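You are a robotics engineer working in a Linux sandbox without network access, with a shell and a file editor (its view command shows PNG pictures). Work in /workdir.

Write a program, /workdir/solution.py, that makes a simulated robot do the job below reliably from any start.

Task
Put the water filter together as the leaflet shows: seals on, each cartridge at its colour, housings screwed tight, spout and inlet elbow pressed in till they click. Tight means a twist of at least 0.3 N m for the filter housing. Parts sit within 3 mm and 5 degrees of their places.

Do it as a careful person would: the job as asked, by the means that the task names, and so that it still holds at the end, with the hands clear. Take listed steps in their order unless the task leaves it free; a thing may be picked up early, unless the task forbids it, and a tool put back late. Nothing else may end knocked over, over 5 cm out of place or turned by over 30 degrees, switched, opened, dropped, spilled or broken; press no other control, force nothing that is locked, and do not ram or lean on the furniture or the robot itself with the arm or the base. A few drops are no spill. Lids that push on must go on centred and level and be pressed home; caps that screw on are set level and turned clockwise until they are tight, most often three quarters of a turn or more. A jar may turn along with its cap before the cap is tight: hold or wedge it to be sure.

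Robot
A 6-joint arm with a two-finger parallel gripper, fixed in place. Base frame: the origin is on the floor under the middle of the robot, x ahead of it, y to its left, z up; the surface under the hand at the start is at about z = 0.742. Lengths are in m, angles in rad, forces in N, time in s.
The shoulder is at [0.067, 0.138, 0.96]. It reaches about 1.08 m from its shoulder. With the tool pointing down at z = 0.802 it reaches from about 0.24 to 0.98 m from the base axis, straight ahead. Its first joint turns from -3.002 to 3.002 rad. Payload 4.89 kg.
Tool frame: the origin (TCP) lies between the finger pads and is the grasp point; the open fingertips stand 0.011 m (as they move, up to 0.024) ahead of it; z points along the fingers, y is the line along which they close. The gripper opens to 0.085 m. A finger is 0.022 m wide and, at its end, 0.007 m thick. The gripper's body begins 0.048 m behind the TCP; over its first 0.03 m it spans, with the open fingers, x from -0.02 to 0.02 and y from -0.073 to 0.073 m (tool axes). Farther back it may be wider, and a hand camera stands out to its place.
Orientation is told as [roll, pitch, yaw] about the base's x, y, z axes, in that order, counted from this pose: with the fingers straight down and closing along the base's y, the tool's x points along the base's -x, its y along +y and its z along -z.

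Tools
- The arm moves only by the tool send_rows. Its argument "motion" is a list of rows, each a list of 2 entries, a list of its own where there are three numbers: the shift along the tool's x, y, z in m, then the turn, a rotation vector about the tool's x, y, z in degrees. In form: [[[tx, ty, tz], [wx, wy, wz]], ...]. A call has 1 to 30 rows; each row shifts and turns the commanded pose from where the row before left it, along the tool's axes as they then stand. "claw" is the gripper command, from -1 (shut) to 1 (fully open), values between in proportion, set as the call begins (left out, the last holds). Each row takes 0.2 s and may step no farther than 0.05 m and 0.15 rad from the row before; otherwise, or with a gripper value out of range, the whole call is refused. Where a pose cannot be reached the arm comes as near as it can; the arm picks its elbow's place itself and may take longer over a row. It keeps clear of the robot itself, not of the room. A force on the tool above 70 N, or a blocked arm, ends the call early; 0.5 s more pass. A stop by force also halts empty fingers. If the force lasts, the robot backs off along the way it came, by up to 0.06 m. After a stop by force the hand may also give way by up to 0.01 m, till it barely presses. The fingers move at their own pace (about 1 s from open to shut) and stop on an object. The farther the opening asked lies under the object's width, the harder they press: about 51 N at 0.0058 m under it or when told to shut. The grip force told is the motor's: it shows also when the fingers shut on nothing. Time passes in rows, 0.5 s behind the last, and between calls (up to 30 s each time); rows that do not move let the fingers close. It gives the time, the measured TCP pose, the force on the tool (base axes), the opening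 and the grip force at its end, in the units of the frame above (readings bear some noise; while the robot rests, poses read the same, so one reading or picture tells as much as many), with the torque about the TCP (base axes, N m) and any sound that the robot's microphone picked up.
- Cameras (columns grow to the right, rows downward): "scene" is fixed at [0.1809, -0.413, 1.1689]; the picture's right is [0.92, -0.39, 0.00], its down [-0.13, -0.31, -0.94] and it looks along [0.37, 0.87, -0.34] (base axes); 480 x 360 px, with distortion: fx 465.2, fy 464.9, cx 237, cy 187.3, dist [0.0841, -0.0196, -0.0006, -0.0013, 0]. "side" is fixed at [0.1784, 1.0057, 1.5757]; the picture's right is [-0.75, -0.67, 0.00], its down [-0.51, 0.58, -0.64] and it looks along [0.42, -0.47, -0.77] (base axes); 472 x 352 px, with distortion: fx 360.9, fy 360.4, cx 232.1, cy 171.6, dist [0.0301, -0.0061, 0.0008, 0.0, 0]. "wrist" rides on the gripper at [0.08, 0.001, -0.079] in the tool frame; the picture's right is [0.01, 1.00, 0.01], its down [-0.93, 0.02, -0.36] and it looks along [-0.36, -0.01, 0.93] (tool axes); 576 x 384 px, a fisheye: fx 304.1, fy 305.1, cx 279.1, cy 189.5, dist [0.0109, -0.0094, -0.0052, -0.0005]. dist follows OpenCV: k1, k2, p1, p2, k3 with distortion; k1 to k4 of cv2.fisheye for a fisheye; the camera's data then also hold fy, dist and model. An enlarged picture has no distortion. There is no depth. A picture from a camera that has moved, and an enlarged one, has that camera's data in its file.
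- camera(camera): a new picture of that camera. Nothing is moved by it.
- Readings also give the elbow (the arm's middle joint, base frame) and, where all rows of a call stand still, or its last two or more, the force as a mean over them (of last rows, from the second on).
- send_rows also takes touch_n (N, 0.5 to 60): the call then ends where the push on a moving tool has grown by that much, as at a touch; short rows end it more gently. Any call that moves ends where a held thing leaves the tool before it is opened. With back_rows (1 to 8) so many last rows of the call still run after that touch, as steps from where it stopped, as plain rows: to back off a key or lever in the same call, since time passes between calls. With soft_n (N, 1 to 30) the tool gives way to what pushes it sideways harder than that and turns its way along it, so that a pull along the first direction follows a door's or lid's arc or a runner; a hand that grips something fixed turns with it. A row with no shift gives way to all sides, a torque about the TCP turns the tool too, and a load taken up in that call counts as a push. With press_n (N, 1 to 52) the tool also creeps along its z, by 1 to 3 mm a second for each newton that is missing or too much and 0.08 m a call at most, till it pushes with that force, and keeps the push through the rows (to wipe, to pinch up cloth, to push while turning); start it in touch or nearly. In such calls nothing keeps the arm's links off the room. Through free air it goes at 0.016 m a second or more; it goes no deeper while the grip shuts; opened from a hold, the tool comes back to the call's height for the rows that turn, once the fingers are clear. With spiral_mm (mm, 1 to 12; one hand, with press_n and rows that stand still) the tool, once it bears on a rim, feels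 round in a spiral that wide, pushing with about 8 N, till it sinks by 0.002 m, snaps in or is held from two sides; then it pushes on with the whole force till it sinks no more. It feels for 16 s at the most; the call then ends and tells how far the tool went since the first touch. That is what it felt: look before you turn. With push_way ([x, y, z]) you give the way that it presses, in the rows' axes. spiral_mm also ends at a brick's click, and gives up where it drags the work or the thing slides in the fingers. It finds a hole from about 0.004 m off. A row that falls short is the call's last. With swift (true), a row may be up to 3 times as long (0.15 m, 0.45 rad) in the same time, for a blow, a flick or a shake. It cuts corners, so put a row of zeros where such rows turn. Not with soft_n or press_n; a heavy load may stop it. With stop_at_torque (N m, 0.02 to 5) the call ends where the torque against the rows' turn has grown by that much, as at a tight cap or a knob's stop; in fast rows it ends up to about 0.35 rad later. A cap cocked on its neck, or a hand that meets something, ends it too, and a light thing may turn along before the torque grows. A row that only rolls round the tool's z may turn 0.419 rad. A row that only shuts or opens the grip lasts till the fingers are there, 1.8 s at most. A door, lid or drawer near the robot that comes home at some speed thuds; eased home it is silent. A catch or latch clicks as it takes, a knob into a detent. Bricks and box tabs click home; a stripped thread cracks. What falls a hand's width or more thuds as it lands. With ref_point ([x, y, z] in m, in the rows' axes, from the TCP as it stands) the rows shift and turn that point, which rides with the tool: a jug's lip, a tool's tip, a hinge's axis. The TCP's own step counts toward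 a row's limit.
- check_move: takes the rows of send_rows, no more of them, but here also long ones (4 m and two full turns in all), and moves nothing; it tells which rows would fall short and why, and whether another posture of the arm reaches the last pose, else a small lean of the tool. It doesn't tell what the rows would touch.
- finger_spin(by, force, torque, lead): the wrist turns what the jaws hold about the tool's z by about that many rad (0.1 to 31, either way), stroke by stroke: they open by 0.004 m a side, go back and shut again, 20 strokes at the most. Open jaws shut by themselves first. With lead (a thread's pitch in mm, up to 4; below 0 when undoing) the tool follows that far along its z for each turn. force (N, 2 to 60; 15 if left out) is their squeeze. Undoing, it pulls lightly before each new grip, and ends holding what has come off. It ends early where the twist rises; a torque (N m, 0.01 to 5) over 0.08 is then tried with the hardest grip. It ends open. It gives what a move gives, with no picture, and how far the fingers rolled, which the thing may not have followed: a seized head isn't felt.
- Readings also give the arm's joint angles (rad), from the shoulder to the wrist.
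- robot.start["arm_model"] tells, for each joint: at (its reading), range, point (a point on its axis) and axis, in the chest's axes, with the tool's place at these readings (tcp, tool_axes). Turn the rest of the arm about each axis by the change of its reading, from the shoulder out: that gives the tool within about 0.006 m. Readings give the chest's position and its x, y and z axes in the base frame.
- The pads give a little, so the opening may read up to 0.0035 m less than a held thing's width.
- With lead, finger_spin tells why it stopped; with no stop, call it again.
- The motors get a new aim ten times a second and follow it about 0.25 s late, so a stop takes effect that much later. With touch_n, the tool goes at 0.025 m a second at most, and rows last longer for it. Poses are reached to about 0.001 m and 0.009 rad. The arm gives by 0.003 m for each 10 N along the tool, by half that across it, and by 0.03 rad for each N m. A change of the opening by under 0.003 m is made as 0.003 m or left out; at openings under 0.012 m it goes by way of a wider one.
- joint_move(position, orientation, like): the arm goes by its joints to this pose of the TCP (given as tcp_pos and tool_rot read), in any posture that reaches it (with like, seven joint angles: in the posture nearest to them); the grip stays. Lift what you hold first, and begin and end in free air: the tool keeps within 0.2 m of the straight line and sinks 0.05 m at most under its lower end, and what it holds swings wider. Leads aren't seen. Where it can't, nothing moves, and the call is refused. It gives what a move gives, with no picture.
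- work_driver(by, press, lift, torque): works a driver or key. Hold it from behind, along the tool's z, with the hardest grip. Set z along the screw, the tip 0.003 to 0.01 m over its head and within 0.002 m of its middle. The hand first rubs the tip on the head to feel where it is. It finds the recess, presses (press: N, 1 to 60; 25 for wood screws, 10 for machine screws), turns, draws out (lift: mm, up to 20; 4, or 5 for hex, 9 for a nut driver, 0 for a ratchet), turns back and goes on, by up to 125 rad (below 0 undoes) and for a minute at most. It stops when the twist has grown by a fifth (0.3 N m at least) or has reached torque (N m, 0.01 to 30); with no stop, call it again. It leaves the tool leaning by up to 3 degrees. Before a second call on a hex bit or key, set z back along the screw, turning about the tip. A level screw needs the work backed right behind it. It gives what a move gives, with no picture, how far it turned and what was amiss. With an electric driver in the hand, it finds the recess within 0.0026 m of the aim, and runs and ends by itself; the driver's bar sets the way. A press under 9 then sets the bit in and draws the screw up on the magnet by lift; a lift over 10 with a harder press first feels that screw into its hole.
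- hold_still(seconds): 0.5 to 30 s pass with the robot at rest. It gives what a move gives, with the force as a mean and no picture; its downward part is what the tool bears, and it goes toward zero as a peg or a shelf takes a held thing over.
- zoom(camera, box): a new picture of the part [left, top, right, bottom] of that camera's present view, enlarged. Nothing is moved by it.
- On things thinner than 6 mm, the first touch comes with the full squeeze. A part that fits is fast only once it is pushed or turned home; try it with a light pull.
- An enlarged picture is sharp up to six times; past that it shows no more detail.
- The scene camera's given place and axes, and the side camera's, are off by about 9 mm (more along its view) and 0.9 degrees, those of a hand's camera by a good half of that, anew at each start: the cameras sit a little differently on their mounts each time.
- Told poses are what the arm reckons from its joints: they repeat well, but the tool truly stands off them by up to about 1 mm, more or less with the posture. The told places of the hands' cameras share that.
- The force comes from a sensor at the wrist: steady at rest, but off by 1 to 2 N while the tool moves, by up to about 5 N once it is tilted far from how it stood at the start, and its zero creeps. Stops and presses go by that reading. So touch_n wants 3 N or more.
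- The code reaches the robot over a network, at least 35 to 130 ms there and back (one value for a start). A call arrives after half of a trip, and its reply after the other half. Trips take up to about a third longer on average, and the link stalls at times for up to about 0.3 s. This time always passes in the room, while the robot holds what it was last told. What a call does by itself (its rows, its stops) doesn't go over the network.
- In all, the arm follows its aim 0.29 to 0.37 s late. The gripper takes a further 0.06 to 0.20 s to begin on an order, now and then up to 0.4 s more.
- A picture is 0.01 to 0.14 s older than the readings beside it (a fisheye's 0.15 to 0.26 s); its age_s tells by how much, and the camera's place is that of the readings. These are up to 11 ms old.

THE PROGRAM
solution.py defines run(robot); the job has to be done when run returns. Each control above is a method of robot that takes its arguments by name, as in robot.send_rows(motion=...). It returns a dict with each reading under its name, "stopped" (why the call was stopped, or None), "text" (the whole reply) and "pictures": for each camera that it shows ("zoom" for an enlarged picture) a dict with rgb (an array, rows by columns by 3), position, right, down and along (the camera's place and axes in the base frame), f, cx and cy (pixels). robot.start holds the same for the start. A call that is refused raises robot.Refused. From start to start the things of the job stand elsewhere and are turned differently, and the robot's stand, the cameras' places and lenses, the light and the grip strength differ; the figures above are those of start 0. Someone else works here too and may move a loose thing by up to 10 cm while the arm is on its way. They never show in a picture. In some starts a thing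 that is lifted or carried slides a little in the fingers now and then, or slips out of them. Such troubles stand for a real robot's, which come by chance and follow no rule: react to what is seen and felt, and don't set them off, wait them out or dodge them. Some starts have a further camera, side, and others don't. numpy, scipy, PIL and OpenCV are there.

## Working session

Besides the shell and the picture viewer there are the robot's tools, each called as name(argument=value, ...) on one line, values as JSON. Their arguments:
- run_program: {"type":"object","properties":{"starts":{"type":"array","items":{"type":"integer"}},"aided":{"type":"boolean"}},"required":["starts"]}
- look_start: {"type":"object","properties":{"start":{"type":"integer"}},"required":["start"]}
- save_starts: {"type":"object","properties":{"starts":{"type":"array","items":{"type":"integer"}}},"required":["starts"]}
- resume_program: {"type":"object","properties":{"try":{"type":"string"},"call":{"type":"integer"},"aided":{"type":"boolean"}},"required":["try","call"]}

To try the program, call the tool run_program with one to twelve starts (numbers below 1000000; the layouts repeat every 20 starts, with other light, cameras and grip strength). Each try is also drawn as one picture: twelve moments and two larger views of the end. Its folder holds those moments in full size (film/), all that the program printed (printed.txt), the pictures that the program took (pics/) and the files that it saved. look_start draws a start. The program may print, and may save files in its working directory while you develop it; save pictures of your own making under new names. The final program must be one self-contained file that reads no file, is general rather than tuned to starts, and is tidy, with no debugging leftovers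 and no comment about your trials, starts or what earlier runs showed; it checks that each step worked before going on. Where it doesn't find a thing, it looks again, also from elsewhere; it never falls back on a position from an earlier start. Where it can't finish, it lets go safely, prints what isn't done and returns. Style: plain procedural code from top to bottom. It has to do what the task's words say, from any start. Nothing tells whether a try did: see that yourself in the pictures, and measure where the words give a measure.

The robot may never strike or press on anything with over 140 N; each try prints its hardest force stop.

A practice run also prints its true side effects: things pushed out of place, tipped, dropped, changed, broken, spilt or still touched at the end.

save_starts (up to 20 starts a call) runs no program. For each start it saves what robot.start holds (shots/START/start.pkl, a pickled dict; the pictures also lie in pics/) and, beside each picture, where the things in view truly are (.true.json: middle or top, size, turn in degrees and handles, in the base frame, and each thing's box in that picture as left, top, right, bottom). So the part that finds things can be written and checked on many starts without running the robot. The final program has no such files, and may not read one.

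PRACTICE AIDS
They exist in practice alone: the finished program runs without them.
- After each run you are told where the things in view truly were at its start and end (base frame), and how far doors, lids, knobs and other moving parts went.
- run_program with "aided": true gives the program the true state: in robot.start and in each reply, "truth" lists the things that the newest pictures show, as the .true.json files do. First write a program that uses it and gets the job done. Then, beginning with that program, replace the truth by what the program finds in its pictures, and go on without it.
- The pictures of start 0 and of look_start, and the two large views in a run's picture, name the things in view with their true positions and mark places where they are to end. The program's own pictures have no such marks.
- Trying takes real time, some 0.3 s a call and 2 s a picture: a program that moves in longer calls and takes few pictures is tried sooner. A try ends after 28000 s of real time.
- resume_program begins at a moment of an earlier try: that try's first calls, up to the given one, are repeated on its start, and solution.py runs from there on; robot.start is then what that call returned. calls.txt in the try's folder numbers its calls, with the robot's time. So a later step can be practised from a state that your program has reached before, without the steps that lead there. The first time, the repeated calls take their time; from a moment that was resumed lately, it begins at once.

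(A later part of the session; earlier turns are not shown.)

```bash
cd /workdir; cat src/60_steps.py
```

```text
# ---------------------------------------------------------------- taking and setting down

def touch(job, goal, force=5.0, step=0.002):
    """Moves towards a pose until the tool meets something, and tells whether it did."""
    return bool(slide(job, goal, step, touch_n=force)["stopped"])


def press(job, force, rows=8, **options):
    """Pushes straight down."""
    follow(job, [job.tool] * rows, press_n=force, push_way=(job.tool[:3, :3].T @ -UP).tolist(), **options)


def grip(job, width, soft=False):
    """Shuts the fingers on something of this width; what is soft is squeezed only a little."""
    with suppress(RuntimeError):            # a jolt as the part settles between the pads does no harm
        set_fingers(job, soft * 0.77 * width)
    if abs(job.reading["opening"] - width) > 0.004:
        raise RuntimeError("the fingers did not get a proper hold")


def held_pose(job):
    """Where the thing in the hand is, provided that it still is in the hand."""
    job.load.pose = job.tool @ inv(job.grasp)
    if job.reading["opening"] < 0.5 * job.hold.width:
        raise RuntimeError(f"the {name_of(job.load)} has slipped out")
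    return job.load.pose


def take(job, thing, grasp):
    """Picks a part up, after a last look that it is still there."""
    tool = thing.pose @ grasp.pose
    job.tried.append(tool)
    travel(job, tool @ shift(z=-0.05), grasp.opening)
    settle(job, tool @ shift(z=-0.05))
    pause(job)
    view = close_view(job, middle_of(job, thing), SIGHT[thing.kind])
    if fit(job, thing, [view], (1.5, 1.5, 1, 0.02, 0.02, 0.03), reach=2).support < 0.4:
        raise RuntimeError(f"the {name_of(thing)} is not where it was")
    job.hold = grasp
    if touch(job, tool @ shift(z=-0.008), 6, 0.005):
        raise RuntimeError("the hand met something on its way")
    settle(job, tool @ shift(z=-0.008))
    if touch(job, tool @ shift(z=0.002 * (thing.kind == "seal")), 3.5, 0.001):
        slide(job, job.tool @ shift(z=-0.0005))
    if (inv(tool) @ job.tool)[2, 3] < -0.004:
        raise RuntimeError("the fingers stopped short of their hold")
    grip(job, grasp.width, soft=thing.kind == "seal")
    job.load, job.grasp, thing.seat = thing, grasp.pose @ shift(z=(inv(tool) @ job.tool)[2, 3]), None
    slide(job, above(job.tool, 0.005))
    if touch(job, above(job.tool, 0.035), 15, 0.005):
        raise RuntimeError(f"the {name_of(thing)} is caught")
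    held_pose(job)


def let_go(job):
    """Opens the fingers and draws the hand back along them."""
    set_fingers(job, job.hold.opening)
    job.load = job.hold = None
    slide(job, job.tool @ shift(z=-0.05), 0.01)


def ring_middle(job):
    """Where the middle of the seal in the hand lies, in its own axes (mm), while the grip bends it out of round."""
    pause(job)
    view = close_view(job, held_pose(job)[:3, 3], 0.8 * SIGHT["seal"])
    ways, radii = spokes(UP, 48), np.arange(14, 38, 0.5)
    places = project(job, view, on_part(job, held_pose(job), radii[:, None, None] * ways + UP))
    red = ndimage.gaussian_filter1d(sampled(tints(view.rgb)[..., 0] > 0.55, places), 5, axis=0, mode="constant")
    if (red.max(0) > 0.4).mean() < 0.2:
        job.load = None
        raise RuntimeError("the seal has slipped out")
    x, y, _ = ways.T
    terms, bulge, shape = np.c_[x, y, x * x - y * y, 2 * x * y], radii[red.argmax(0)] - 25.5, np.zeros(4)
    for tolerance in (8, 4, 2, 1):
        weighted = terms.T * (red.max(0) > 0.4) / (1 + ((bulge - terms @ shape) / tolerance) ** 2)
        shape = np.linalg.solve(weighted @ terms + np.eye(4), weighted @ bulge)
    return shape[:2]


def base_has_moved(job):
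    """Compares the base with what the camera shows of it from here, and measures it again where they disagree."""
    seen = fit(job, job.base, [wide_view(job)], (3, 3, 0.3, 0, 0, 0.02))
    if seen.shown < 60 or seen.support > 0.45 and norm(seen.pose - job.base.pose, axis=0) @ [0.15, 0, 0, 1] < 0.004:
        return False
    locate_base(job)
    return True


def count_as_seated(job, thing, seat):
    """From now on the part goes with the base, turned about its axis as it is."""
    thing.seat = seat @ turn("z", heading((inv(job.base.pose @ seat) @ thing.pose)[:3, 0]))
    thing.pose = job.base.pose @ thing.seat


def wrench(reading):
    return np.array([reading["ft_force"], reading["wrist_torque"]])


def feel_for_seat(job, goal):
    """Lowers the thing in the hand until it has entered its seat.

    It may have slid along the pads. Where it bears on a rim, the hand goes on to the likeliest offset
    that is left, going also by the side on which it bears, which the torque at the wrist tells.
    """
    kind, tool = job.load.kind, goal @ job.grasp
    rim, entered = ((level[kind] - RELEASE[kind]) * job.mm for level in (ENTRY, ENTERED))
    catch, lead = {"cartridge": (2.3, 0), "housing": (3.5, 0.06)}.get(kind, (1.2, -0.12))
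    along, across = np.mgrid[-14:14.1:0.5, -4:4.1:0.5]
    offsets = apply(turn("z", heading(tool[:3, 1])), np.dstack([across, along, 0 * along])) * MM
    odds, offset = 1 / (1 + (along / 3) ** 2) / (1 + (across / 1.3) ** 2) ** 2, np.zeros(3)
    for _ in range(20):
        settle(job, shift(*offset) @ above(tool, (job.tool - tool)[2, 3]))
        free, force = wrench(pause(job)), np.zeros(3)
        touch(job, shift(*offset) @ tool, 3.5, 0.0012)
        while (job.tool - tool)[2, 3] > entered and force[2] < (7 if kind == "housing" else 12):
            force, torque = wrench(slide(job, above(job.tool, -0.001), rest=3)) - free
        if (job.tool - tool)[2, 3] < entered + 0.002:
            return
        line = job.tool[:3, 3] + np.cross(force, torque) / (force @ force) - above(goal, rim)[:3, 3]
        side = np.clip((line - force * line[2] / force[2]) / MM, -12, 12)
        odds *= np.where(norm(offsets - offset, axis=2) < catch * MM, 0.01, np.exp(lead * unit(offsets - offset) @ side))
        offset = offsets.reshape(-1, 3)[ndimage.gaussian_filter(odds, catch).argmax()]
        tool = above(tool, max((job.tool - tool)[2, 3] - rim, 0))
        slide(job, above(job.tool, 0.009))
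    raise RuntimeError(f"the {name_of(job.load)} does not find its seat")


def set_on_base(job, seat, goal):
    """Carries the thing in the hand over its seat, lowers it until it is in or on, and lets go."""
    thing, on_base = job.load, inv(job.base.pose) @ goal
    entry = (ENTRY[thing.kind] - RELEASE[thing.kind]) * job.mm
    job.tried.append(goal @ job.grasp)
    travel(job, above(goal, entry + 0.02) @ job.grasp)
    pause(job)
    if base_has_moved(job):
        goal = job.base.pose @ on_base
        travel(job, above(goal, entry + 0.02) @ job.grasp)
    if thing.kind == "seal":
        job.grasp = shift(*(-job.mm * ring_middle(job))) @ job.grasp
        settle(job, above(goal, entry + 0.005) @ job.grasp)
        touch(job, goal @ job.grasp, 3.5)
    else:
        feel_for_seat(job, goal)
    held_pose(job)
    count_as_seated(job, thing, seat)
    let_go(job)


def set_on_table(job, goal):
    thing = job.load
    travel(job, above(goal, 0.03) @ job.grasp)
    held_pose(job)
    touch(job, above(goal, -0.005) @ job.grasp, 3.5)
    thing.pose = held_pose(job)
    let_go(job)


def drag_out(job, thing):
    """Draws a part that the fingers cannot get round towards the open table, with the fingertips astride its top."""
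    tree, points = obstacles(job, thing), on_part(job, thing.pose, SKINS[thing.kind])
    way = max(spokes(UP, 24), key=lambda way: np.sort(tree.query(points[::3] + 0.01 * way)[0])[:len(points) // 12].mean())
    crest = points[points[:, 2] > points[:, 2].max() - 0.003]
    top = crest[np.argmax(crest @ way)] if thing.kind == "seal" else crest.mean(0)
    opening = {"cartridge": 0.014, "housing": 0.022}.get(thing.kind, 0.0)
    hand = hand_balls(job, opening)
    tools = [shift(*top) @ turn("z", heading(way)) @ turn("y", lean * DEG) @ turn("z", side * DEG) @ FINGERS_DOWN
             @ shift(z=-fingertip(opening)) for lean in (0, 15, 30) for side in (90, -90, 0, 180)]
    for tool in tools:
        if min(line_clearance(job, tree, shift(*end) @ tool, tool, hand, 0.006) for end in (0.04 * UP, 0.045 * way)) > 0.001:
            travel(job, above(tool, 0.04), opening)
            settle(job, above(tool, 0.015))
            touch(job, above(tool, -0.006), 5, 0.001)
            press(job, 7)
            touch(job, shift(*(0.045 * way)) @ job.tool, 25, 0.0015)
            slide(job, above(job.tool, 0.04), 0.005)
            return
    raise RuntimeError(f"the hand cannot get at the {name_of(thing)}")


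def put_aside(job, thing, seat=None):
    cost, grasp, goal = move_aside(job, thing, seat)
    if cost == np.inf:
        drag_out(job, thing)
    else:
        take(job, thing, grasp)
        set_on_table(job, goal)
    locate(job, thing)


def lying_on(job, thing):
    """The loose fittings that rest on a thing."""
    under = on_part(job, thing.pose, SKINS[thing.kind])
    return [other for other in others(job, thing) if other.kind in PORT_X and other.seat is None
            and cKDTree(on_part(job, other.pose, SKINS[other.kind])).query(under + 0.008 * UP)[0].min() < 0.003]


def at_seat(job, thing, seat):
    off = inv(job.base.pose @ seat) @ thing.pose
    return norm(off[:2, 3]) < 0.005 and off[2, 3] < ENTERED[thing.kind] * job.mm and tilt_of(off) < 0.45


def bring(job, thing, seat):
    """Gets a part from wherever it is onto its seat."""
    locate(job, thing)
    if at_seat(job, thing, seat):
        count_as_seated(job, thing, seat)
        return
    check_neighbours(job, thing)
    for other in lying_on(job, thing):
        locate(job, other)
        put_aside(job, other)
        locate(job, thing)
    cost, grasp, goal = move_to_seat(job, thing, seat)
    for bearable in (6, 20, 20):
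        if cost > bearable:
            put_aside(job, thing, seat)
            cost, grasp, goal = move_to_seat(job, thing, seat)
    if cost == np.inf:
        raise RuntimeError(f"the hand has no room to set the {name_of(thing)} on the base")
    take(job, thing, grasp)
    set_on_base(job, seat, goal)


# ---------------------------------------------------------------- making the parts fast

TIGHT = 0.6         # N m: twice the twist that is asked for


def hand_over(job, thing, height, opening, angles=range(0, 360, 15)):
    """The pose from straight above with the most room, the fingertips at a height (mm) on a part's axis."""
    tree, hand = obstacles(job, thing), hand_balls(job, opening)
    tools = [above(thing.pose, height * job.mm + fingertip(opening)) @ turn("z", angle * DEG) @ FINGERS_DOWN
             for angle in angles]
    gaps = [min(line_clearance(job, tree, above(tool, 0.03), tool, hand, steps=1), 0.008) for tool in tools]
    options = [(gap - 0.0003 * abs(joints_for(job.arm, tool)[5] - job.joints[5]), tool)
               for gap, tool in zip(gaps, tools) if gap > -0.001]
    if not options:
        raise RuntimeError(f"the hand has no room over the {name_of(thing)}")
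    return max(options, key=lambda option: option[0])[1]


def push_home(job, thing, top, force):
    """Presses on a part with the shut fingertips; tells how far it then stands proud."""
    tool = hand_over(job, thing, top, 0.0)
    travel(job, above(tool, 0.035), 0.0)
    settle(job, above(tool, 0.018))
    if not touch(job, above(tool, -0.005), 4):
        raise RuntimeError(f"the {name_of(thing)} is not on its seat")
    press(job, force, 12)
    press(job, 4)
    proud = job.tool[2, 3] - tool[2, 3]
    slide(job, above(tool, 0.035), 0.01)
    return proud


def ease_down(job, seal, side):
    """Strokes the side of a seal that has caught on the neck's rim outwards and down, with the shut fingertips."""
    beside = seal.pose @ turn("z", side) @ shift(22.5 * job.mm + 0.013)
    tool, outwards = hand_over(job, posed(seal, beside), 4, 0.0, (0, 180)), shift(*(0.005 * beside[:3, 0]))
    travel(job, inv(outwards) @ above(tool, 0.04), 0.0)
    settle(job, inv(outwards) @ above(tool, 0.024))
    touch(job, inv(outwards) @ tool, 4)
    press(job, 6, 4)
    slide(job, outwards @ job.tool, 0.001)
    touch(job, above(tool, -0.002), 12)
    slide(job, above(tool, 0.04), 0.01)


def seat_seal(job, seal):
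    """Pushes the seal down round its neck, and sees that it lies flat there."""
    opening = 46 * job.mm + 0.0035
    cocked = [turn("z", angle * DEG) @ shift(z=8 * job.mm) @ turn("y", 0.3) for angle in range(0, 360, 45)]
    for _ in range(3):
        for angles in ((0, 180), (90, 270)):
            tool = hand_over(job, seal, 4, opening, angles)
            travel(job, above(tool, 0.04), opening)
            settle(job, above(tool, 0.024))
            touch(job, above(tool, -0.002), 8, 0.003)
            slide(job, above(tool, 0.04), 0.01)
        views = look_at(job, seal.pose[:3, 3], 0.09, 3)
        home = fit(job, job.base, views).pose @ seal.seat
        seen = max((fit(job, posed(seal, home @ way), views) for way in [np.eye(4)] + cocked),
                   key=lambda guess: guess.support - 0.15 * tilt_of(guess.pose))
        off = inv(home) @ seen.pose
        if seen.support < 0.6 or norm(off[:2, 3]) > 0.008:
            break
        if norm(off[:3, 3]) < 0.0028 and tilt_of(off) < 4 * DEG:
            return
        ease_down(job, seal, heading(-off[:3, 2]))
    raise RuntimeError("the seal does not lie flat round its neck")


def seat_cartridge(job, cartridge):
    if not any(push_home(job, cartridge, 96, 52) < bearable for bearable in (0.0012, 0.0025)):
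        raise RuntimeError(f"the {name_of(cartridge)} does not go home")


def screw_stroke(job):
    """Turns the wrist clockwise as far as it goes, or until the housing is tight; gives the twist that was reached.

    The hand presses down meanwhile, so that the base cannot turn along. Where the twist rises, it goes step by step.
    """
    twists, careful = [0.0], 0
    press(job, 10, 4)
    while twists[-1] < TIGHT and job.joints[5] < 2.75 and sum(np.array(twists) > 0.3) < 25:
        if twists[-1] > 0.15 or careful > 0:
            step = 0.03 if twists[-1] > 0.3 else 0.08
            twists.append(follow(job, [job.tool @ turn("z", step)] * 3, press_n=11)["wrist_torque"][2])
            careful -= 1
        elif follow(job, [job.tool @ turn("z", angle) for angle in np.arange(0.2, 2.96 - job.joints[5], 0.2)],
                    press_n=10, stop_at_torque=0.13)["stopped"]:
            press(job, 11)
            careful = 12
    return max(twists)


def screw_tight(job, housing):
    """Takes a housing from above and screws it down, stroke by stroke."""
    width = 53.5 * job.mm
    job.hold = SimpleNamespace(width=width, opening=width + 0.014)
    tool = housing.pose @ shift(z=93 * job.mm + fingertip(width)) @ FINGERS_DOWN
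    tool = next(pose @ turn("z", -2.9 - joints[5]) for pose in (tool, tool @ turn("z", 1))
                if (joints := joints_for(job.arm, pose)) is not None)
    travel(job, above(tool, 0.045), job.hold.opening)
    settle(job, above(tool, 0.03))
    if touch(job, tool, 6, 0.004):
        raise RuntimeError("the fingers do not go over the housing")
    for _ in range(6):
        settle(job, tool)
        grip(job, width)
        reached = screw_stroke(job)
        press(job, 1, 4)
        set_fingers(job, job.hold.opening)
        if reached >= TIGHT or job.joints[5] < 2.75:
            break
        tool = above(tool, np.clip(job.tool[2, 3] - tool[2, 3], -0.003, 0))
        follow(job, [tool @ turn("z", angle) for angle in np.linspace(job.joints[5] + 2.9, 0, 17)])
    slide(job, above(job.tool, 0.045), 0.01)
    job.hold = None
    locate_base(job)
    if reached < 0.4 or push_home(job, housing, 104.5, 5) > 0.0025:
        raise RuntimeError("the housing is not screwed down")


def measure_turn(job, fitting, seat):
    """Looks how a fitting stands in its port; tells by what angle it points amiss."""
    views = look_at(job, on_part(job, job.base.pose, (0.85 * PORT_X[fitting.kind], -15, 40)), 0.11, 2)
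    base = fit(job, job.base, views, (3, 3, 0.3, 0, 0, 0.02))
    if base.support > ENOUGH["base"]:
        believe(job, job.base, base)
    guesses = [fit(job, posed(fitting, fitting.pose @ turn("z", angle * DEG)), views, (0.7, 0.7, 2, 0.03, 0.03, 0.2),
                   fitting.pose) for angle in range(-180, 180, 6)]
    believe(job, fitting, max(guesses, key=lambda guess: guess.support - 0.12 * min(norm(guess.pose - fitting.pose), 1)))
    if fitting.support < 0.5:
        raise RuntimeError(f"the {name_of(fitting)} does not stand in its port")
    count_as_seated(job, fitting, seat)
    return heading((inv(seat) @ fitting.seat)[:3, 0])


def click_in(job, fitting, seat):
    """Turns a fitting in its port until it points as the leaflet shows, and presses it in until it clicks.

    The elbow is pressed on its top. The spout, whose top lies off its axis, is pushed in the grip;
    the pads set its bend more truly than the camera can measure it.
    """
    for _ in range(8):
        amiss = measure_turn(job, fitting, seat) / DEG
        if job.clicked and abs(amiss) < (4 if fitting.kind == "elbow" else 9):
            return
        if fitting.kind == "elbow" and abs(amiss) < 2:
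            push_home(job, fitting, 50, 52)
            continue
        plan = turning_plan(job, obstacles(job, fitting), fitting, seat)
        if not plan:
            raise RuntimeError(f"the hand has no room to turn the {name_of(fitting)}")
        _, job.hold, rest = plan[min(plan, key=lambda angle: abs(angle - amiss))]
        tool = above(fitting.pose @ job.hold.pose, 0.001)
        travel(job, tool @ shift(z=-0.05), job.hold.opening)
        settle(job, tool @ shift(z=-0.04))
        if touch(job, tool, 5, 0.004):
            raise RuntimeError(f"the fingers do not go over the {name_of(fitting)}")
        settle(job, tool)
        grip(job, job.hold.width)
        goal = fitting.pose @ turn("z", (rest - amiss) * DEG)
        follow(job, [fitting.pose @ turn("z", angle * DEG) @ inv(fitting.pose) @ job.tool
                     for angle in np.linspace(0, rest - amiss, int(abs(rest - amiss) / 3.5) + 2)])
        fitting.pose = goal
        count_as_seated(job, fitting, seat)
        if fitting.kind == "spout" and abs(amiss) < 7:
            for force in (20, 35, 52):
                if not job.clicked:
                    press(job, force, 10)
            press(job, 1)
        let_go(job)
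    raise RuntimeError(f"the {name_of(fitting)} has not clicked in the right way round")
```

```bash
cd /workdir; cat dev/lib.py dev/wrap.py dev/sub.py dev/mk.sh dev/x_res.py
```

```text
import glob,sys,pickle,time
sys.path.insert(0,'dev')
from util import *
exec(compile(''.join(open(f).read() for f in sorted(glob.glob('src/*.py'))),'/tmp/all.py','exec'))
open('/tmp/all.py','w').write(''.join(open(f).read() for f in sorted(glob.glob('src/*.py'))))
def blank(st):
    job=SimpleNamespace(arm=arm_geometry(st),mm=MM,table=.742,things=[],rack=np.zeros((1,3)),walls=np.zeros((0,3)),load=None,clicked=False,tried=[],hold=None,grasp=None,bracket=np.eye(4),table_tint=None,overview=[],leaflet=np.zeros((1,3)),random=np.random.default_rng(0))
    note(job,st); job.camera=inv(job.tool)@camera_pose(st['pictures']['wrist']); job.lens=view_from(job,st['pictures']['wrist']); return job
def dataset(s):
    D=pickle.load(open(glob.glob(f'runs/0[12][09]_start{s}/data.pkl')[-1],'rb')); job=blank(D['start'])
    def mk(raw): note(job,{'text':'',**raw[1]}); return view_from(job,raw[0])
    D['mk']=mk; return job,D
def calibrated(s):
    job,D=dataset(s); V=[D['mk'](r) for r in D['survey']]; f=f'/tmp/cal{s}.pkl'
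    B=[t for t in D['truth'] if t['name']=='filter base'][0]
    base=posed(new_thing('base'),shift(*B['centre'][:2],.778)@turn('z',B['yaw']*DEG)); job.things=[base]; job.base=base
    if not os.path.exists(f):
        C=[D['mk'](r) for r in D['base']]
        for W,reach in ((V,12),(C,8),(C,1)): base.pose,sup=fit(job,base,W,(30,30,30,0,0,.2),reach=reach,calibrate=True)
        pickle.dump((base.pose,job.mm,job.bracket),open(f,'wb'))
    base.pose,job.mm,job.bracket=pickle.load(open(f,'rb')); job.table=base.pose[2,3]-36*job.mm; job.overview=V
    T=np.vstack([v.tint[::3,::3].reshape(-1,3) for v in V]); job.white=np.median(T[T[:,2]>np.percentile(T[:,2],97)],0)
    return job,D,V
def drawn(job,v,g,z=1,pad=25,col=(255,0,255)):
    u=project(job,v,on_part(job,g.pose,outline(g.kind,apply(inv(g.pose),eye_of(job,v)[:3,3])/job.mm,g.pose[2,:3])[:,:3]))
    im=cv2.resize(v.rgb.astype(np.uint8),None,fx=z,fy=z); dots(im,u*z+(z-1)/2,col,.8)
    u=project(job,v,on_part(job,g.pose,CORNERS[g.kind])); h=int((np.ptp(u,axis=0).max()+2*pad)*z); return cv2.getRectSubPix(im,(h,h),tuple((u.min(0)+u.max(0))*z/2))
def replay(run,n=None,tag=''):
    """job state saved at or before call n of a run, and a function view(n)"""
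    d=glob.glob(f'runs/{run}*')[0]; F=sorted(glob.glob(d+f'/state_*{tag}.pkl')); f=[f for f in F if n is None or int(f.split('_')[-2])<=n][-1]
    job=SimpleNamespace(**pickle.load(open(f,'rb'))); job.file=f; job.tried=getattr(job,'tried',[]); job.arm.limits[2]=.3,2.76; job.arm.limits[4]=.4,2.5; R={r[0]:r for r in pickle.load(open(d+'/views.pkl','rb'))}; job.overview=[]
    def view(k):
        _,pic,rd,tr=R[k]; j=copy(job); note(j,{'text':'',**rd}); v=view_from(j,{**pic,'rgb':cv2.imdecode(pic['rgb'],1)}); v.truth=tr; v.n=k; return v
    job.lens=view(min(R)); view.all=sorted(R); view.after=lambda n,c:[view(k) for k in view.all if k>n and view.all.index(k)<[i for i,q in enumerate(view.all) if q>n][0]+c]
    return job,view
def fresh(run):
    """job as at the start of a run, with the first tour's views"""
    job,view=replay(run); n=int(open(glob.glob(f'runs/{run}*')[0]+'/log.txt').readline().split()[1][1:])
    job.mm,job.table,job.bracket,job.table_tint,job.load=MM,.742,np.eye(4),None,None; job.leaflet=job.rack=np.zeros((1,3)); job.random=np.random.default_rng(0)
    for t in job.things: t.pose=t.seat=None
    R=pickle.load(open(glob.glob(f'runs/{run}*')[0]+'/views.pkl','rb'))[0]; view_from(job,{**R[1],'rgb':cv2.imdecode(R[1]['rgb'],1)})
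    job.overview=[view(k) for k in view.all if 0<k<=n]; map_walls(job,job.overview); view.n=n
    return job,view
def marked(job,v,g):
    """outline points: green where an edge was met, magenta where not"""
    m=showing(job,v,g); e,_=seen_outline(job,g,v); u=project(job,v,on_part(job,g.pose,e[:,:3])); im=v.rgb.astype(np.uint8).copy(); dots(im,u[sampled(m,u)>.99],(255,0,255),1)
    k=match_edges(job,g,v,m,.7,0)
    if k:
        u=project(job,v,on_part(job,g.pose,k.points)); ok=abs(((u-k.seen)*k.normal).sum(1))/k.per_mm<max(.6,1/k.per_mm); dots(im,u[ok],(0,255,0),1)
    return im
def seat_of(job,kind,i=0):
    x,h,a={'seal':(NECK_X[i],.5,0),'cartridge':(NECK_X[i],0,0),'housing':(NECK_X[i],5,0),'elbow':(PORT_X['elbow'],2,180),'spout':(PORT_X['spout'],2,-90)}[kind]
    return shift(x*job.mm,0,h*job.mm)@turn('z',a*DEG)
def tell(th,m):
    return 'inf' if m[1] is None else '%.1f(w%.0f h%.0f lean %.0f>%.0f)'%(m[0],m[1].width*1e3,1e3*apply(m[1].pose,[0,0,.015])[2],*(tilt_of(p@m[1].pose@FINGERS_DOWN)/DEG for p in (th.pose,m[2])))
def plan(job,th,seat):
    t=time.time(); m=move_to_seat(job,th,seat); s=tell(th,m)
    if m[0]>6:
        try:
            a=move_aside(job,th,seat); s+=' aside '+tell(th,a); p=a[2]
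            if th.kind in PORT_X: p=laid_at(job,th.kind,p@turn('z',-np.arctan(p[2,0]/p[2,1])),middle_of(job,posed(th,p))[:2])
            s+=' then '+tell(posed(th,p),move_to_seat(job,posed(th,p),seat))
        except RuntimeError: s+=' STUCK'
    return s+' %.0fs'%(time.time()-t)


# ======================= development wrapper (not part of the final program)
import pickle,time,traceback,sys
_T0=time.time(); _S=SimpleNamespace(job=None,n=0,views=[],truth=[])
_ALL=open('all.txt','w',buffering=1); _LOG=open('log.txt','w',buffering=1); _S.limit=9; _S.cap=11000; _S.only=None; _S.mis=[]
class _Stop(BaseException): pass
def _p(*a):
    print('%4.0f'%_S.job.reading['clock'],'c%d'%_S.n,*a,file=_LOG)
def _pose(P): return 'None' if P is None else '(%.1f %.1f %.1f) t%.0f'%(*(P[:3,3]*1000),tilt_of(P)/DEG)
def _err(job,th):
    N={'seal':'housing seal','housing':'filter housing','spout':'filter spout','elbow':'inlet elbow','base':'filter base'}.get(th.kind,f'{th.colour} filter cartridge')
    T=[t for t in _S.truth if t['name']==N]
    if th.pose is None or not T: return ''
    return 'err'+str(np.round(1000*min((middle_of(job,th)-t['centre'] for t in T),key=norm),1))
class _Robot:
    def __init__(s,r): s.r=r; s.start=r.start; s.Refused=r.Refused
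    def __getattr__(s,k):
        def f(**kw):
            if time.time()-_T0>_S.cap: raise _Stop('time cap')
            _S.n+=1; r=getattr(s.r,k)(**kw)
            print(_S.n,k,{a:(len(b) if a=='motion' else np.round(b,2).tolist() if not isinstance(b,str) else b) for a,b in kw.items()},np.round(1000*np.array(r.get('tcp_pos',[0])),1),r.get('ft_force'),r.get('wrist_torque'),r.get('opening'),(r.get('stopped') or '')[:60],file=_ALL)
            if k in('camera','zoom'): _S.truth=r.get('truth') or []
            h=[l for l in r['text'].split('\n') if 'heard' in l or 'spiral' in l or 'first touch' in l]
            h+=[l[:150] for l in r['text'].split('\n') if 'out of reach' in l or 'fall short' in l]
            if h or r.get('stopped') and 'as was asked' not in r.get('stopped') and 'amount asked' not in r.get('stopped'): _p('   !',h,(r.get('stopped') or '').split('; the comm')[0])
            return r
        return f
def _wrap(name,after=None,before=None):
    f=globals()[name]
    def g(*a,**k):
        b=before(*a,**k) if before else None
        r=f(*a,**k)
        if after: after(r,b,*a,**k)
        return r
    globals()[name]=g
def _save(tag):
    j=_S.job; d={k:v for k,v in vars(j).items() if k not in('robot','overview','lens')}
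    pickle.dump(d,open(f'state_{_S.n:04d}_{tag}.pkl','wb'))
_wrap('begin',lambda r,b,*a:setattr(_S,'job',r))
def _v(r,b,job,pic):
    r.n=_S.n; _S.views.append((_S.n,{k:(cv2.imencode('.jpg',v,[1,96,7,0x111111])[1] if k=='rgb' else v) for k,v in pic.items()},{k:job.reading[k] for k in('tcp_pos','tool_rot','joint angles','opening')},_S.truth))
_wrap('view_from',_v)
_wrap('tour',lambda r,b,job,reach:_p('tour',reach,len(r)))
_wrap('study_base',lambda r,b,job:_p('base',_pose(job.base.pose),'mm %.3f'%(job.mm*1000),r,_err(job,job.base)))
_wrap('measure',lambda r,b,job,th,*a:_p('measure',name_of(th),r,'%.2f'%th.support,_pose(th.pose),'moved %.1f'%(1000*norm((th.pose-b)[:3,3])),_err(job,th)),lambda job,th,*a:(_save('measure'),th.pose)[1])
_wrap('survey',lambda r,b,job:_p('survey',[(t.kind[:3],round(float(t.support),2)) for t in job.things]),lambda job:_save('survey'))
_wrap('install',before=lambda job,th,seat:(_p('==',name_of(th),'real %.0f'%(time.time()-_T0)),_save('install')))
def _t(job,th,g): _p('take',name_of(th),'w %.0f cost %.1f tilt %.0f'%(g.width*1000,g.cost,tilt_of(th.pose@g.pose@FINGERS_DOWN)/DEG),'awk %.1f'%awkwardness(job,obstacles(job,th),th.pose,g,.04)); _save('take')
_wrap('take',lambda r,b,job,th,g:_p('  taken dz %.1f open %.1f'%(1000*(inv(g.pose)@job.grasp)[2,3],1000*job.reading['opening'])),_t)
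_wrap('ring_middle',lambda r,b,job:_p('  ring',np.round(r,1),_err(job,job.load)))
_wrap('feel_for_seat',before=lambda job,goal:(_save('hand'),held_pose(job),_p('  in hand',_err(job,job.load),'lean %.0f'%(tilt_of(job.tool@FINGERS_DOWN)/DEG))))
def _side(r,b,v):
    L=sys._getframe(2)
    if L.f_code.co_name=='feel_for_seat':
        L=L.f_locals; _p('   bears',np.round(1000*(L['job'].tool-L['goal']@L['job'].grasp)[:3,3]+UP*RELEASE[L['kind']],1),np.round(L['force'],1),'at',np.round(L['side'][:2],1))
_wrap('unit',_side)
_S.best=0
_wrap('fit',lambda r,b,*a,**k:(setattr(_S,'best',max(_S.best,r.support)),setattr(_S,'last',r)))
_wrap('base_has_moved',lambda r,b,job:_p('  base moved',r,'%.2f'%_S.last.support,_S.last.shown,np.round(1000*(_S.last.pose-b)[:3,3],1)),lambda job:job.base.pose)
_wrap('count_as_seated',before=lambda job,th,seat:_p('  seated',_pose(inv(job.base.pose@seat)@(job.tool@inv(job.grasp) if job.load else th.pose)),job.reading['ft_force']))
_wrap('push_home',lambda r,b,job,th,top,f:_p('  push',f,'proud %.1f'%(r*1000)))
_wrap('put_aside',before=lambda job,th,seat=None:(_p('aside',name_of(th)),_save('aside')))
_wrap('measure_turn',lambda r,b,job,th,seat:_p('  turn %.1f'%(r/DEG),'%.2f'%th.support),lambda *a:_save('turn'))
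_wrap('seat_seal',lambda r,b,job,th:_p('  seal (flat)'))
_wrap('ease_down',lambda r,b,job,th,s:_p('  EASE %.0f'%(s/DEG)))
_wrap('drag_out',lambda r,b,job,th:_p('  DRAG'))
_S.sc=None
def _f(r,b,job,poses,*a,**k):
    if _S.sc is not None: _S.sc+=' [%.1f]'%job.joints[5]*('stop_at_torque' in k)+' %.0f'%(100*r['wrist_torque'][2])
_wrap('screw_stroke',lambda r,b,job:(_p('  screw dz %.1f'%(1000*(job.tool[2,3]-b)),_S.sc),setattr(_S,'sc',None)),lambda job:(setattr(_S,'sc',''),job.tool[2,3])[1])
_wrap('locate_base',lambda r,b,job:_p('  base %.2f'%job.base.support,'moved %.1f %.1fdeg'%(1000*norm((job.base.pose-b)[:3,3]),rotation_vector(inv(b)@job.base.pose)[2]/DEG),_err(job,job.base)),lambda job:np.eye(4) if job.base.pose is None else job.base.pose)
_wrap('follow',_f)
def _w(job):
    e=sys.exception(); _p('MISHAP',e,[f.name for f in traceback.extract_tb(e.__traceback__) if f.name!='g'][1:],_pose(job.tool),job.reading['opening'],job.reading['ft_force']); _save('mishap'); _S.mis.append(_S.n)
    if len(_S.mis)>=_S.limit: wide_view(job); raise _Stop('mishaps')
_wrap('withdraw',before=_w)
_install=install
def install(job,th,seat):
    if _S.only is None or th.kind in _S.only: _install(job,th,seat)
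_run=run
def run(robot):
    try:
        _run(_Robot(robot))
    except _Stop as e: print('dev stop:',e)
    except Exception: traceback.print_exc(file=sys.stdout,limit=-4)
    job=_S.job; _save('end'); pickle.dump(_S.views,open('views.pkl','wb')); print('t %.0f real %.0f cpu %.0f'%(job.reading['clock'],time.time()-_T0,time.process_time()),'mishaps at',_S.mis)
def sub(f,*pairs):
    s=open(f).read()
    for a,b in pairs:
        assert a in s,(f,a)
        s=s.replace(a,b)
    open(f,'w').write(s)
def redef(f,name,text):
    import re
    s=open(f).read(); a=s.index('def '+name+'('); m=re.search(r'\n\n\n',s[a:]); b=a+m.end() if m else len(s)
    open(f,'w').write(s[:a]+(text.strip('\n')+'\n\n\n' if text.strip() else '')+s[b:])
#!/bin/sh
# mk.sh [extra files]: solution.py = src + development wrapper
cat src/*.py dev/wrap.py "$@" > solution.py && python -m py_compile solution.py && rm -rf __pycache__
import glob
def _resume(run_,n,tag,kinds=None,labels=None,count=99):
    global study_base,survey,install
    def study_base(job):
        d=pickle.load(open(glob.glob(f'/workdir/runs/{run_}/state_{n:04d}_{tag}.pkl')[0],'rb'))
        for k in('reading','tool','joints'): d.pop(k)
        vars(job).update(d); job.done=[t for t in job.things if t.seat is not None]; job.seats={id(t):t.seat for t in job.done}
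        for t in job.done: t.seat=None
        l=[l for l in open(f'/workdir/runs/{run_}/log.txt') if ' mm ' in l][0]
        return eval(l[l.index("('"):l.index("')")+2])
    survey=lambda job:None; i0=install; left=[count]
    def install(job,th,seat):
        if id(th) in job.seats: th.seat=job.seats[id(th)]; return
        if left[0]==0: raise _Stop('count')
        left[0]-=1; i0(job,th,seat)
_run1=run
def run(robot):
    robot.start={**pickle.load(open('/workdir/shots/0/start.pkl','rb')),**robot.hold_still(seconds=.5),'pictures':{**pickle.load(open('/workdir/shots/0/start.pkl','rb'))['pictures'],**robot.camera(camera='wrist')['pictures']}}
    _run1(robot)
```

```bash
cd /workdir; cut -c1-210 runs/039_start227/log.txt | head -120; cat dev/pv.py; ls runs/039_start227 | head -30
```

```text
   1 c2 tour 0.48 1
  53 c48 tour 0.8 12
 102 c80 base (329.1 -527.8 772.0) t0 mm 0.928 ('white', 'blue', 'black') 
 141 c88 measure blue cartridge False 0.40 (436.6 -854.7 760.0) t90 moved 0.0 
 171 c104 measure blue cartridge False 0.55 (495.0 -675.2 763.5) t90 moved 189.1 
 182 c112 measure blue cartridge False 0.41 (523.9 -842.2 760.2) t90 moved 0.0 
 196 c120 measure blue cartridge False 0.49 (358.0 -866.7 757.7) t91 moved 0.0 
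 209 c128 measure blue cartridge False 0.47 (462.2 -852.8 756.6) t90 moved 0.0 
 224 c140 measure elbow True 0.94 (509.7 -643.5 746.8) t90 moved 5.2 
 249 c157 measure housing False 0.50 (203.3 -245.7 845.5) t169 moved 104.0 
 270 c165 measure housing False 0.51 (204.0 -230.2 745.3) t10 moved 0.0 
 292 c173 measure housing False 0.41 (331.2 -930.4 810.2) t91 moved 0.0 
 336 c197 measure housing False 0.45 (355.7 -944.9 785.4) t10 moved 137.6 
 378 c221 measure housing True 0.62 (235.4 -215.9 872.6) t169 moved 47.2 
 396 c231 measure housing False 0.25 (1018.9 -645.4 757.0) t90 moved 0.0 
 415 c239 measure housing False 0.25 (703.9 -662.1 831.0) t174 moved 0.0 
 429 c247 measure housing False 0.25 (700.7 -656.2 843.6) t179 moved 0.0 
 439 c253    ! [] stopped in row 6: the force on the tool passed its limit at 70 N (the readings are from after the stop)
 441 c253 measure housing False 0.25 (1018.6 -645.4 757.3) t90 moved 0.0 
 449 c261 measure housing False 0.25 (1020.0 -644.5 755.9) t89 moved 0.0 
 460 c267    ! [] stopped in row 9: the force on the tool passed its limit at 84 N (the readings are from after the stop)
 462 c267 measure housing False 0.19 (935.2 -301.4 824.4) t96 moved 0.0 
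 462 c269    ! [] stopped in row 3: the force on the tool passed its limit at 91 N (the readings are from after the stop)
 469 c269 measure housing False 0.19 (934.6 -301.7 825.1) t100 moved 0.0 
 469 c271    ! [] stopped in row 4: the force on the tool passed its limit at 70 N (the readings are from after the stop)
 472 c271 measure housing False 0.25 (1019.8 -643.7 756.1) t89 moved 0.0 
 472 c273    ! [] stopped in row 4: the force on the tool passed its limit at 88 N (the readings are from after the stop)
 475 c273 measure housing False 0.25 (1018.4 -645.4 757.4) t90 moved 0.0 
 484 c281 measure housing False 0.25 (1019.5 -644.7 756.4) t89 moved 0.0 
 500 c293 measure spout False 0.45 (576.9 -884.3 750.0) t0 moved 0.0 
 598 c329 measure spout False 0.64 (252.3 -1014.5 751.1) t28 moved 278.1 
 638 c341 measure spout False 0.58 (594.2 -896.4 785.3) t22 moved 0.0 
 674 c353 measure spout False 0.55 (573.7 -929.3 755.0) t0 moved 0.0 
 772 c389 measure spout True 0.57 (328.3 -968.0 736.6) t0 moved 264.1 
 772 c389 survey [('bas', 0.98), ('hol', 0.73), ('hol', 0.67), ('sea', 0.73), ('sea', 0.7), ('sea', 0.7), ('car', 0.75), ('car', 0.47), ('car', 0.67), ('elb', 0.94), ('hou', 0.62), ('hou', 0.25), ('hou', 0.25),
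 772 c389 == seal real 1368
 796 c397 measure seal True 0.97 (326.5 -824.5 755.2) t0 moved 2.5 
 875 c434 measure spout False 0.54 (327.1 -959.1 737.9) t0 moved 9.0 
 924 c464 tour 0.48 8
1016 c500 measure spout False 0.41 (578.4 1.3 763.4) t1 moved 68.0 
1052 c512 measure spout False 0.61 (535.5 -27.5 817.0) t83 moved 0.0 
1122 c537 measure spout True 0.88 (175.6 -773.9 769.6) t99 moved 182.1 
1122 c537 take seal w 6 cost 0.0 tilt 0 awk 0.9
1150 c549   taken dz 0.4 open 5.4
1156 c553   base moved False 0.98 336 [ 0.3 -0.1 -0.1]
1157 c555   ring [ 0.4 -5.1] 
1162 c559   seated (-0.6 0.2 16.9) t0 [-0.4, 0.9, -0.1]
1196 c586   seal (flat)
1196 c586 == seal real 1842
1204 c594 measure seal True 0.98 (486.9 -801.3 755.9) t0 moved 1.5 
1204 c595 take seal w 6 cost 0.0 tilt 0 awk 0.7
1222 c605   taken dz 1.5 open 4.4
1228 c609   base moved False 0.88 338 [ 0.  -0.1 -0. ]
1229 c611   ring [-2.8 -0.3] 
1232 c613   seated (-1.0 -0.0 17.0) t0 [-0.5, -0.2, 0.4]
1267 c637   seal (flat)
1267 c637 == seal real 1921
1275 c645 measure seal True 0.99 (403.6 -814.8 755.4) t0 moved 3.1 
1275 c646 take seal w 6 cost 0.0 tilt 0 awk 0.8
1294 c657   taken dz 0.8 open 4.8
1299 c661   base moved False 0.87 239 [ 0.1  0.3 -0. ]
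1300 c663   ring [-4.9 -3.5] 
1303 c665   seated (0.1 -0.0 17.1) t0 [0.2, 0.5, 0.9]
1337 c691   seal (flat)
1337 c691 == white cartridge real 2001
1346 c699 measure white cartridge False 0.67 (-31.0 -466.1 788.5) t92 moved 0.0 
1380 c729 tour 0.48 8
1396 c737 measure white cartridge True 0.92 (692.7 -650.9 737.9) t0 moved 1.3 
1396 c738 take white cartridge w 33 cost 0.0 tilt 15 awk 0.1
1413 c748   taken dz 0.1 open 30.9
1418 c752   base moved False 0.71 189 [-0.7  0.2  0. ]
1418 c752   in hand  lean 15
1427 c755   seated (1.4 0.2 10.9) t0 [0.8, 0.4, 1.3]
1443 c765   push 52 proud -0.4
1443 c765 == blue cartridge real 2154
1475 c795 tour 0.48 8
1488 c803 measure blue cartridge True 0.90 (606.4 -588.8 737.9) t0 moved 2.5 
1488 c804 take blue cartridge w 33 cost 0.0 tilt 0 awk 0.0
1507 c814   taken dz 0.2 open 32.3
1512 c818   base moved False 0.92 218 [-0.4  0.1  0. ]
1512 c818   in hand  lean 0
1520 c821   seated (-0.2 -0.4 10.7) t0 [0.1, 1.3, 1.1]
1537 c832   push 52 proud -0.6
1537 c832 == black cartridge real 2278
1544 c840 measure black cartridge True 0.91 (554.8 -496.7 738.1) t1 moved 0.5 
1544 c841 take black cartridge w 33 cost 0.0 tilt 0 awk 0.0
1564 c853   taken dz 0.5 open 32.6
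1569 c857   base moved False 0.85 296 [-0.2 -0.1 -0. ]
1569 c857   in hand  lean 1
1577 c860   seated (0.4 0.0 10.6) t0 [-1.2, 0.8, 0.7]
1592 c869   push 52 proud -0.3
1592 c869 == housing real 2385
1628 c893 measure housing False 0.51 (180.1 -236.6 867.9) t177 moved 59.2 
1667 c923 tour 0.48 8
1682 c931 measure housing True 0.76 (-36.6 -474.7 763.8) t90 moved 1.2 
1682 c932 take housing w 50 cost 0.0 tilt 45 awk 1.2
1698 c941   taken dz 0.2 open 50.3
1705 c946   base moved False 0.98 66 [-0.8 -0.4 -0. ]
1705 c946   in hand  lean 45
1726 c951   seated (0.6 0.1 7.2) t0 [-1.3, 4.0, -2.4]
1751 c962   screw dz -2.6  -2 [2.9] 5
1772 c968   screw dz -2.8  -2 [2.9] 3
1804 c984   screw dz -2.4  -1 [1.8] -25 -23 25 33 37 40 41 42 42 42 78
1817 c995   base 0.96 moved 0.3 -0.0deg 
1830 c1002   push 5 proud -0.4
1830 c1002 == housing real 3070
1863 c1032 tour 0.48 8
1879 c1041 measure housing True 0.72 (162.1 -668.7 764.0) t91 moved 2.1 
1879 c1042 take housing w 50 cost 0.0 tilt 60 awk 2.2
1879 c1043    ! ["would fall short: row 15, 16 (row 15: the arm would meet the robot's body; short by 0.01 m and 0.122 rad; no clear posture reaches the last pose from "] 
1879 c1044    ! ["would fall short: row 17, 18 (row 17: the arm would meet the robot's body; short by 0.004 m and 0.0 rad; no clear posture reaches the last pose from h"] 
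1879 c1045    ! ["would fall short: row 19 (row 19: the arm would meet the robot's body; short by 0.031 m and 0.035 rad; no clear posture reaches the last pose from her"] 
1879 c1046    ! ["would fall short: row 18, 19, 20 (row 18: the arm would meet the robot's body; short by 0.047 m and 0.052 rad; no clear posture reaches the last pose "] 
1879 c1047    ! ["would fall short: row 19 (row 19: the arm would meet the robot's body; short by 0.031 m and 0.035 rad; no clear posture reaches the last pose from her"] 
1879 c1047 MISHAP there is no free way for the arm ['bring', 'take', 'travel'] (108.2 -689.5 981.4) t161 0.0 [0.8, 1.7, -1.3]
1895 c1057   base 0.97 moved 0.2 -0.0deg 
1902 c1065 measure housing True 0.87 (162.0 -668.6 763.8) t90 moved 0.3 
1902 c1066 take housing w 50 cost 0.6 tilt 45 awk 1.2
1928 c1076   taken dz -0.4 open 50.3
1941 c1082   base moved False 0.62 31 [ 0.4 -0.7 -0. ]
import sys,pickle,glob; sys.path.insert(0,'dev')
from util import *
ims=[];L=[]
for a in sys.argv[3:]:
    run,ns=a.split(':'); R=pickle.load(open(glob.glob(f'runs/{run}*')[0]+'/views.pkl','rb'))
    for n in ns.split(','):
        lo,hi=(list(map(int,n.split('-')))*2)[:2]
        for r in R:
            if lo<=r[0]<=hi: ims.append(cv2.imdecode(r[1]['rgb'],1)); L.append(f'{run[-4:]} c{r[0]}')
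sheet(ims,int(sys.argv[1]),int(sys.argv[2]),labels=L)
all.txt
calls.txt
film
film.png
log.txt
pics
printed.txt
solution.py
state_0080_measure.pkl
state_0080_survey.pkl
state_0088_measure.pkl
state_0104_measure.pkl
state_0112_measure.pkl
state_0120_measure.pkl
state_0128_measure.pkl
state_0140_measure.pkl
state_0157_measure.pkl
state_0165_measure.pkl
state_0173_measure.pkl
state_0197_measure.pkl
state_0221_measure.pkl
state_0231_measure.pkl
state_0239_measure.pkl
state_0247_measure.pkl
state_0253_measure.pkl
state_0261_measure.pkl
state_0267_measure.pkl
state_0269_measure.pkl
state_0271_measure.pkl
state_0273_measure.pkl
```

```bash
cd /workdir; python dev/pv.py 4 400 039_start227:0-48; cat runs/039_start227/printed.txt | cut -c1-200
```

```text
Mishap with the housing: there is no free way for the arm
Mishap with the housing: the housing is nowhere to be seen
Mishap with the housing: the hand cannot get at the housing
The water filter is assembled.
t 3204 real 5556 cpu 1086 mishaps at [1047, 1298, 1436]
```

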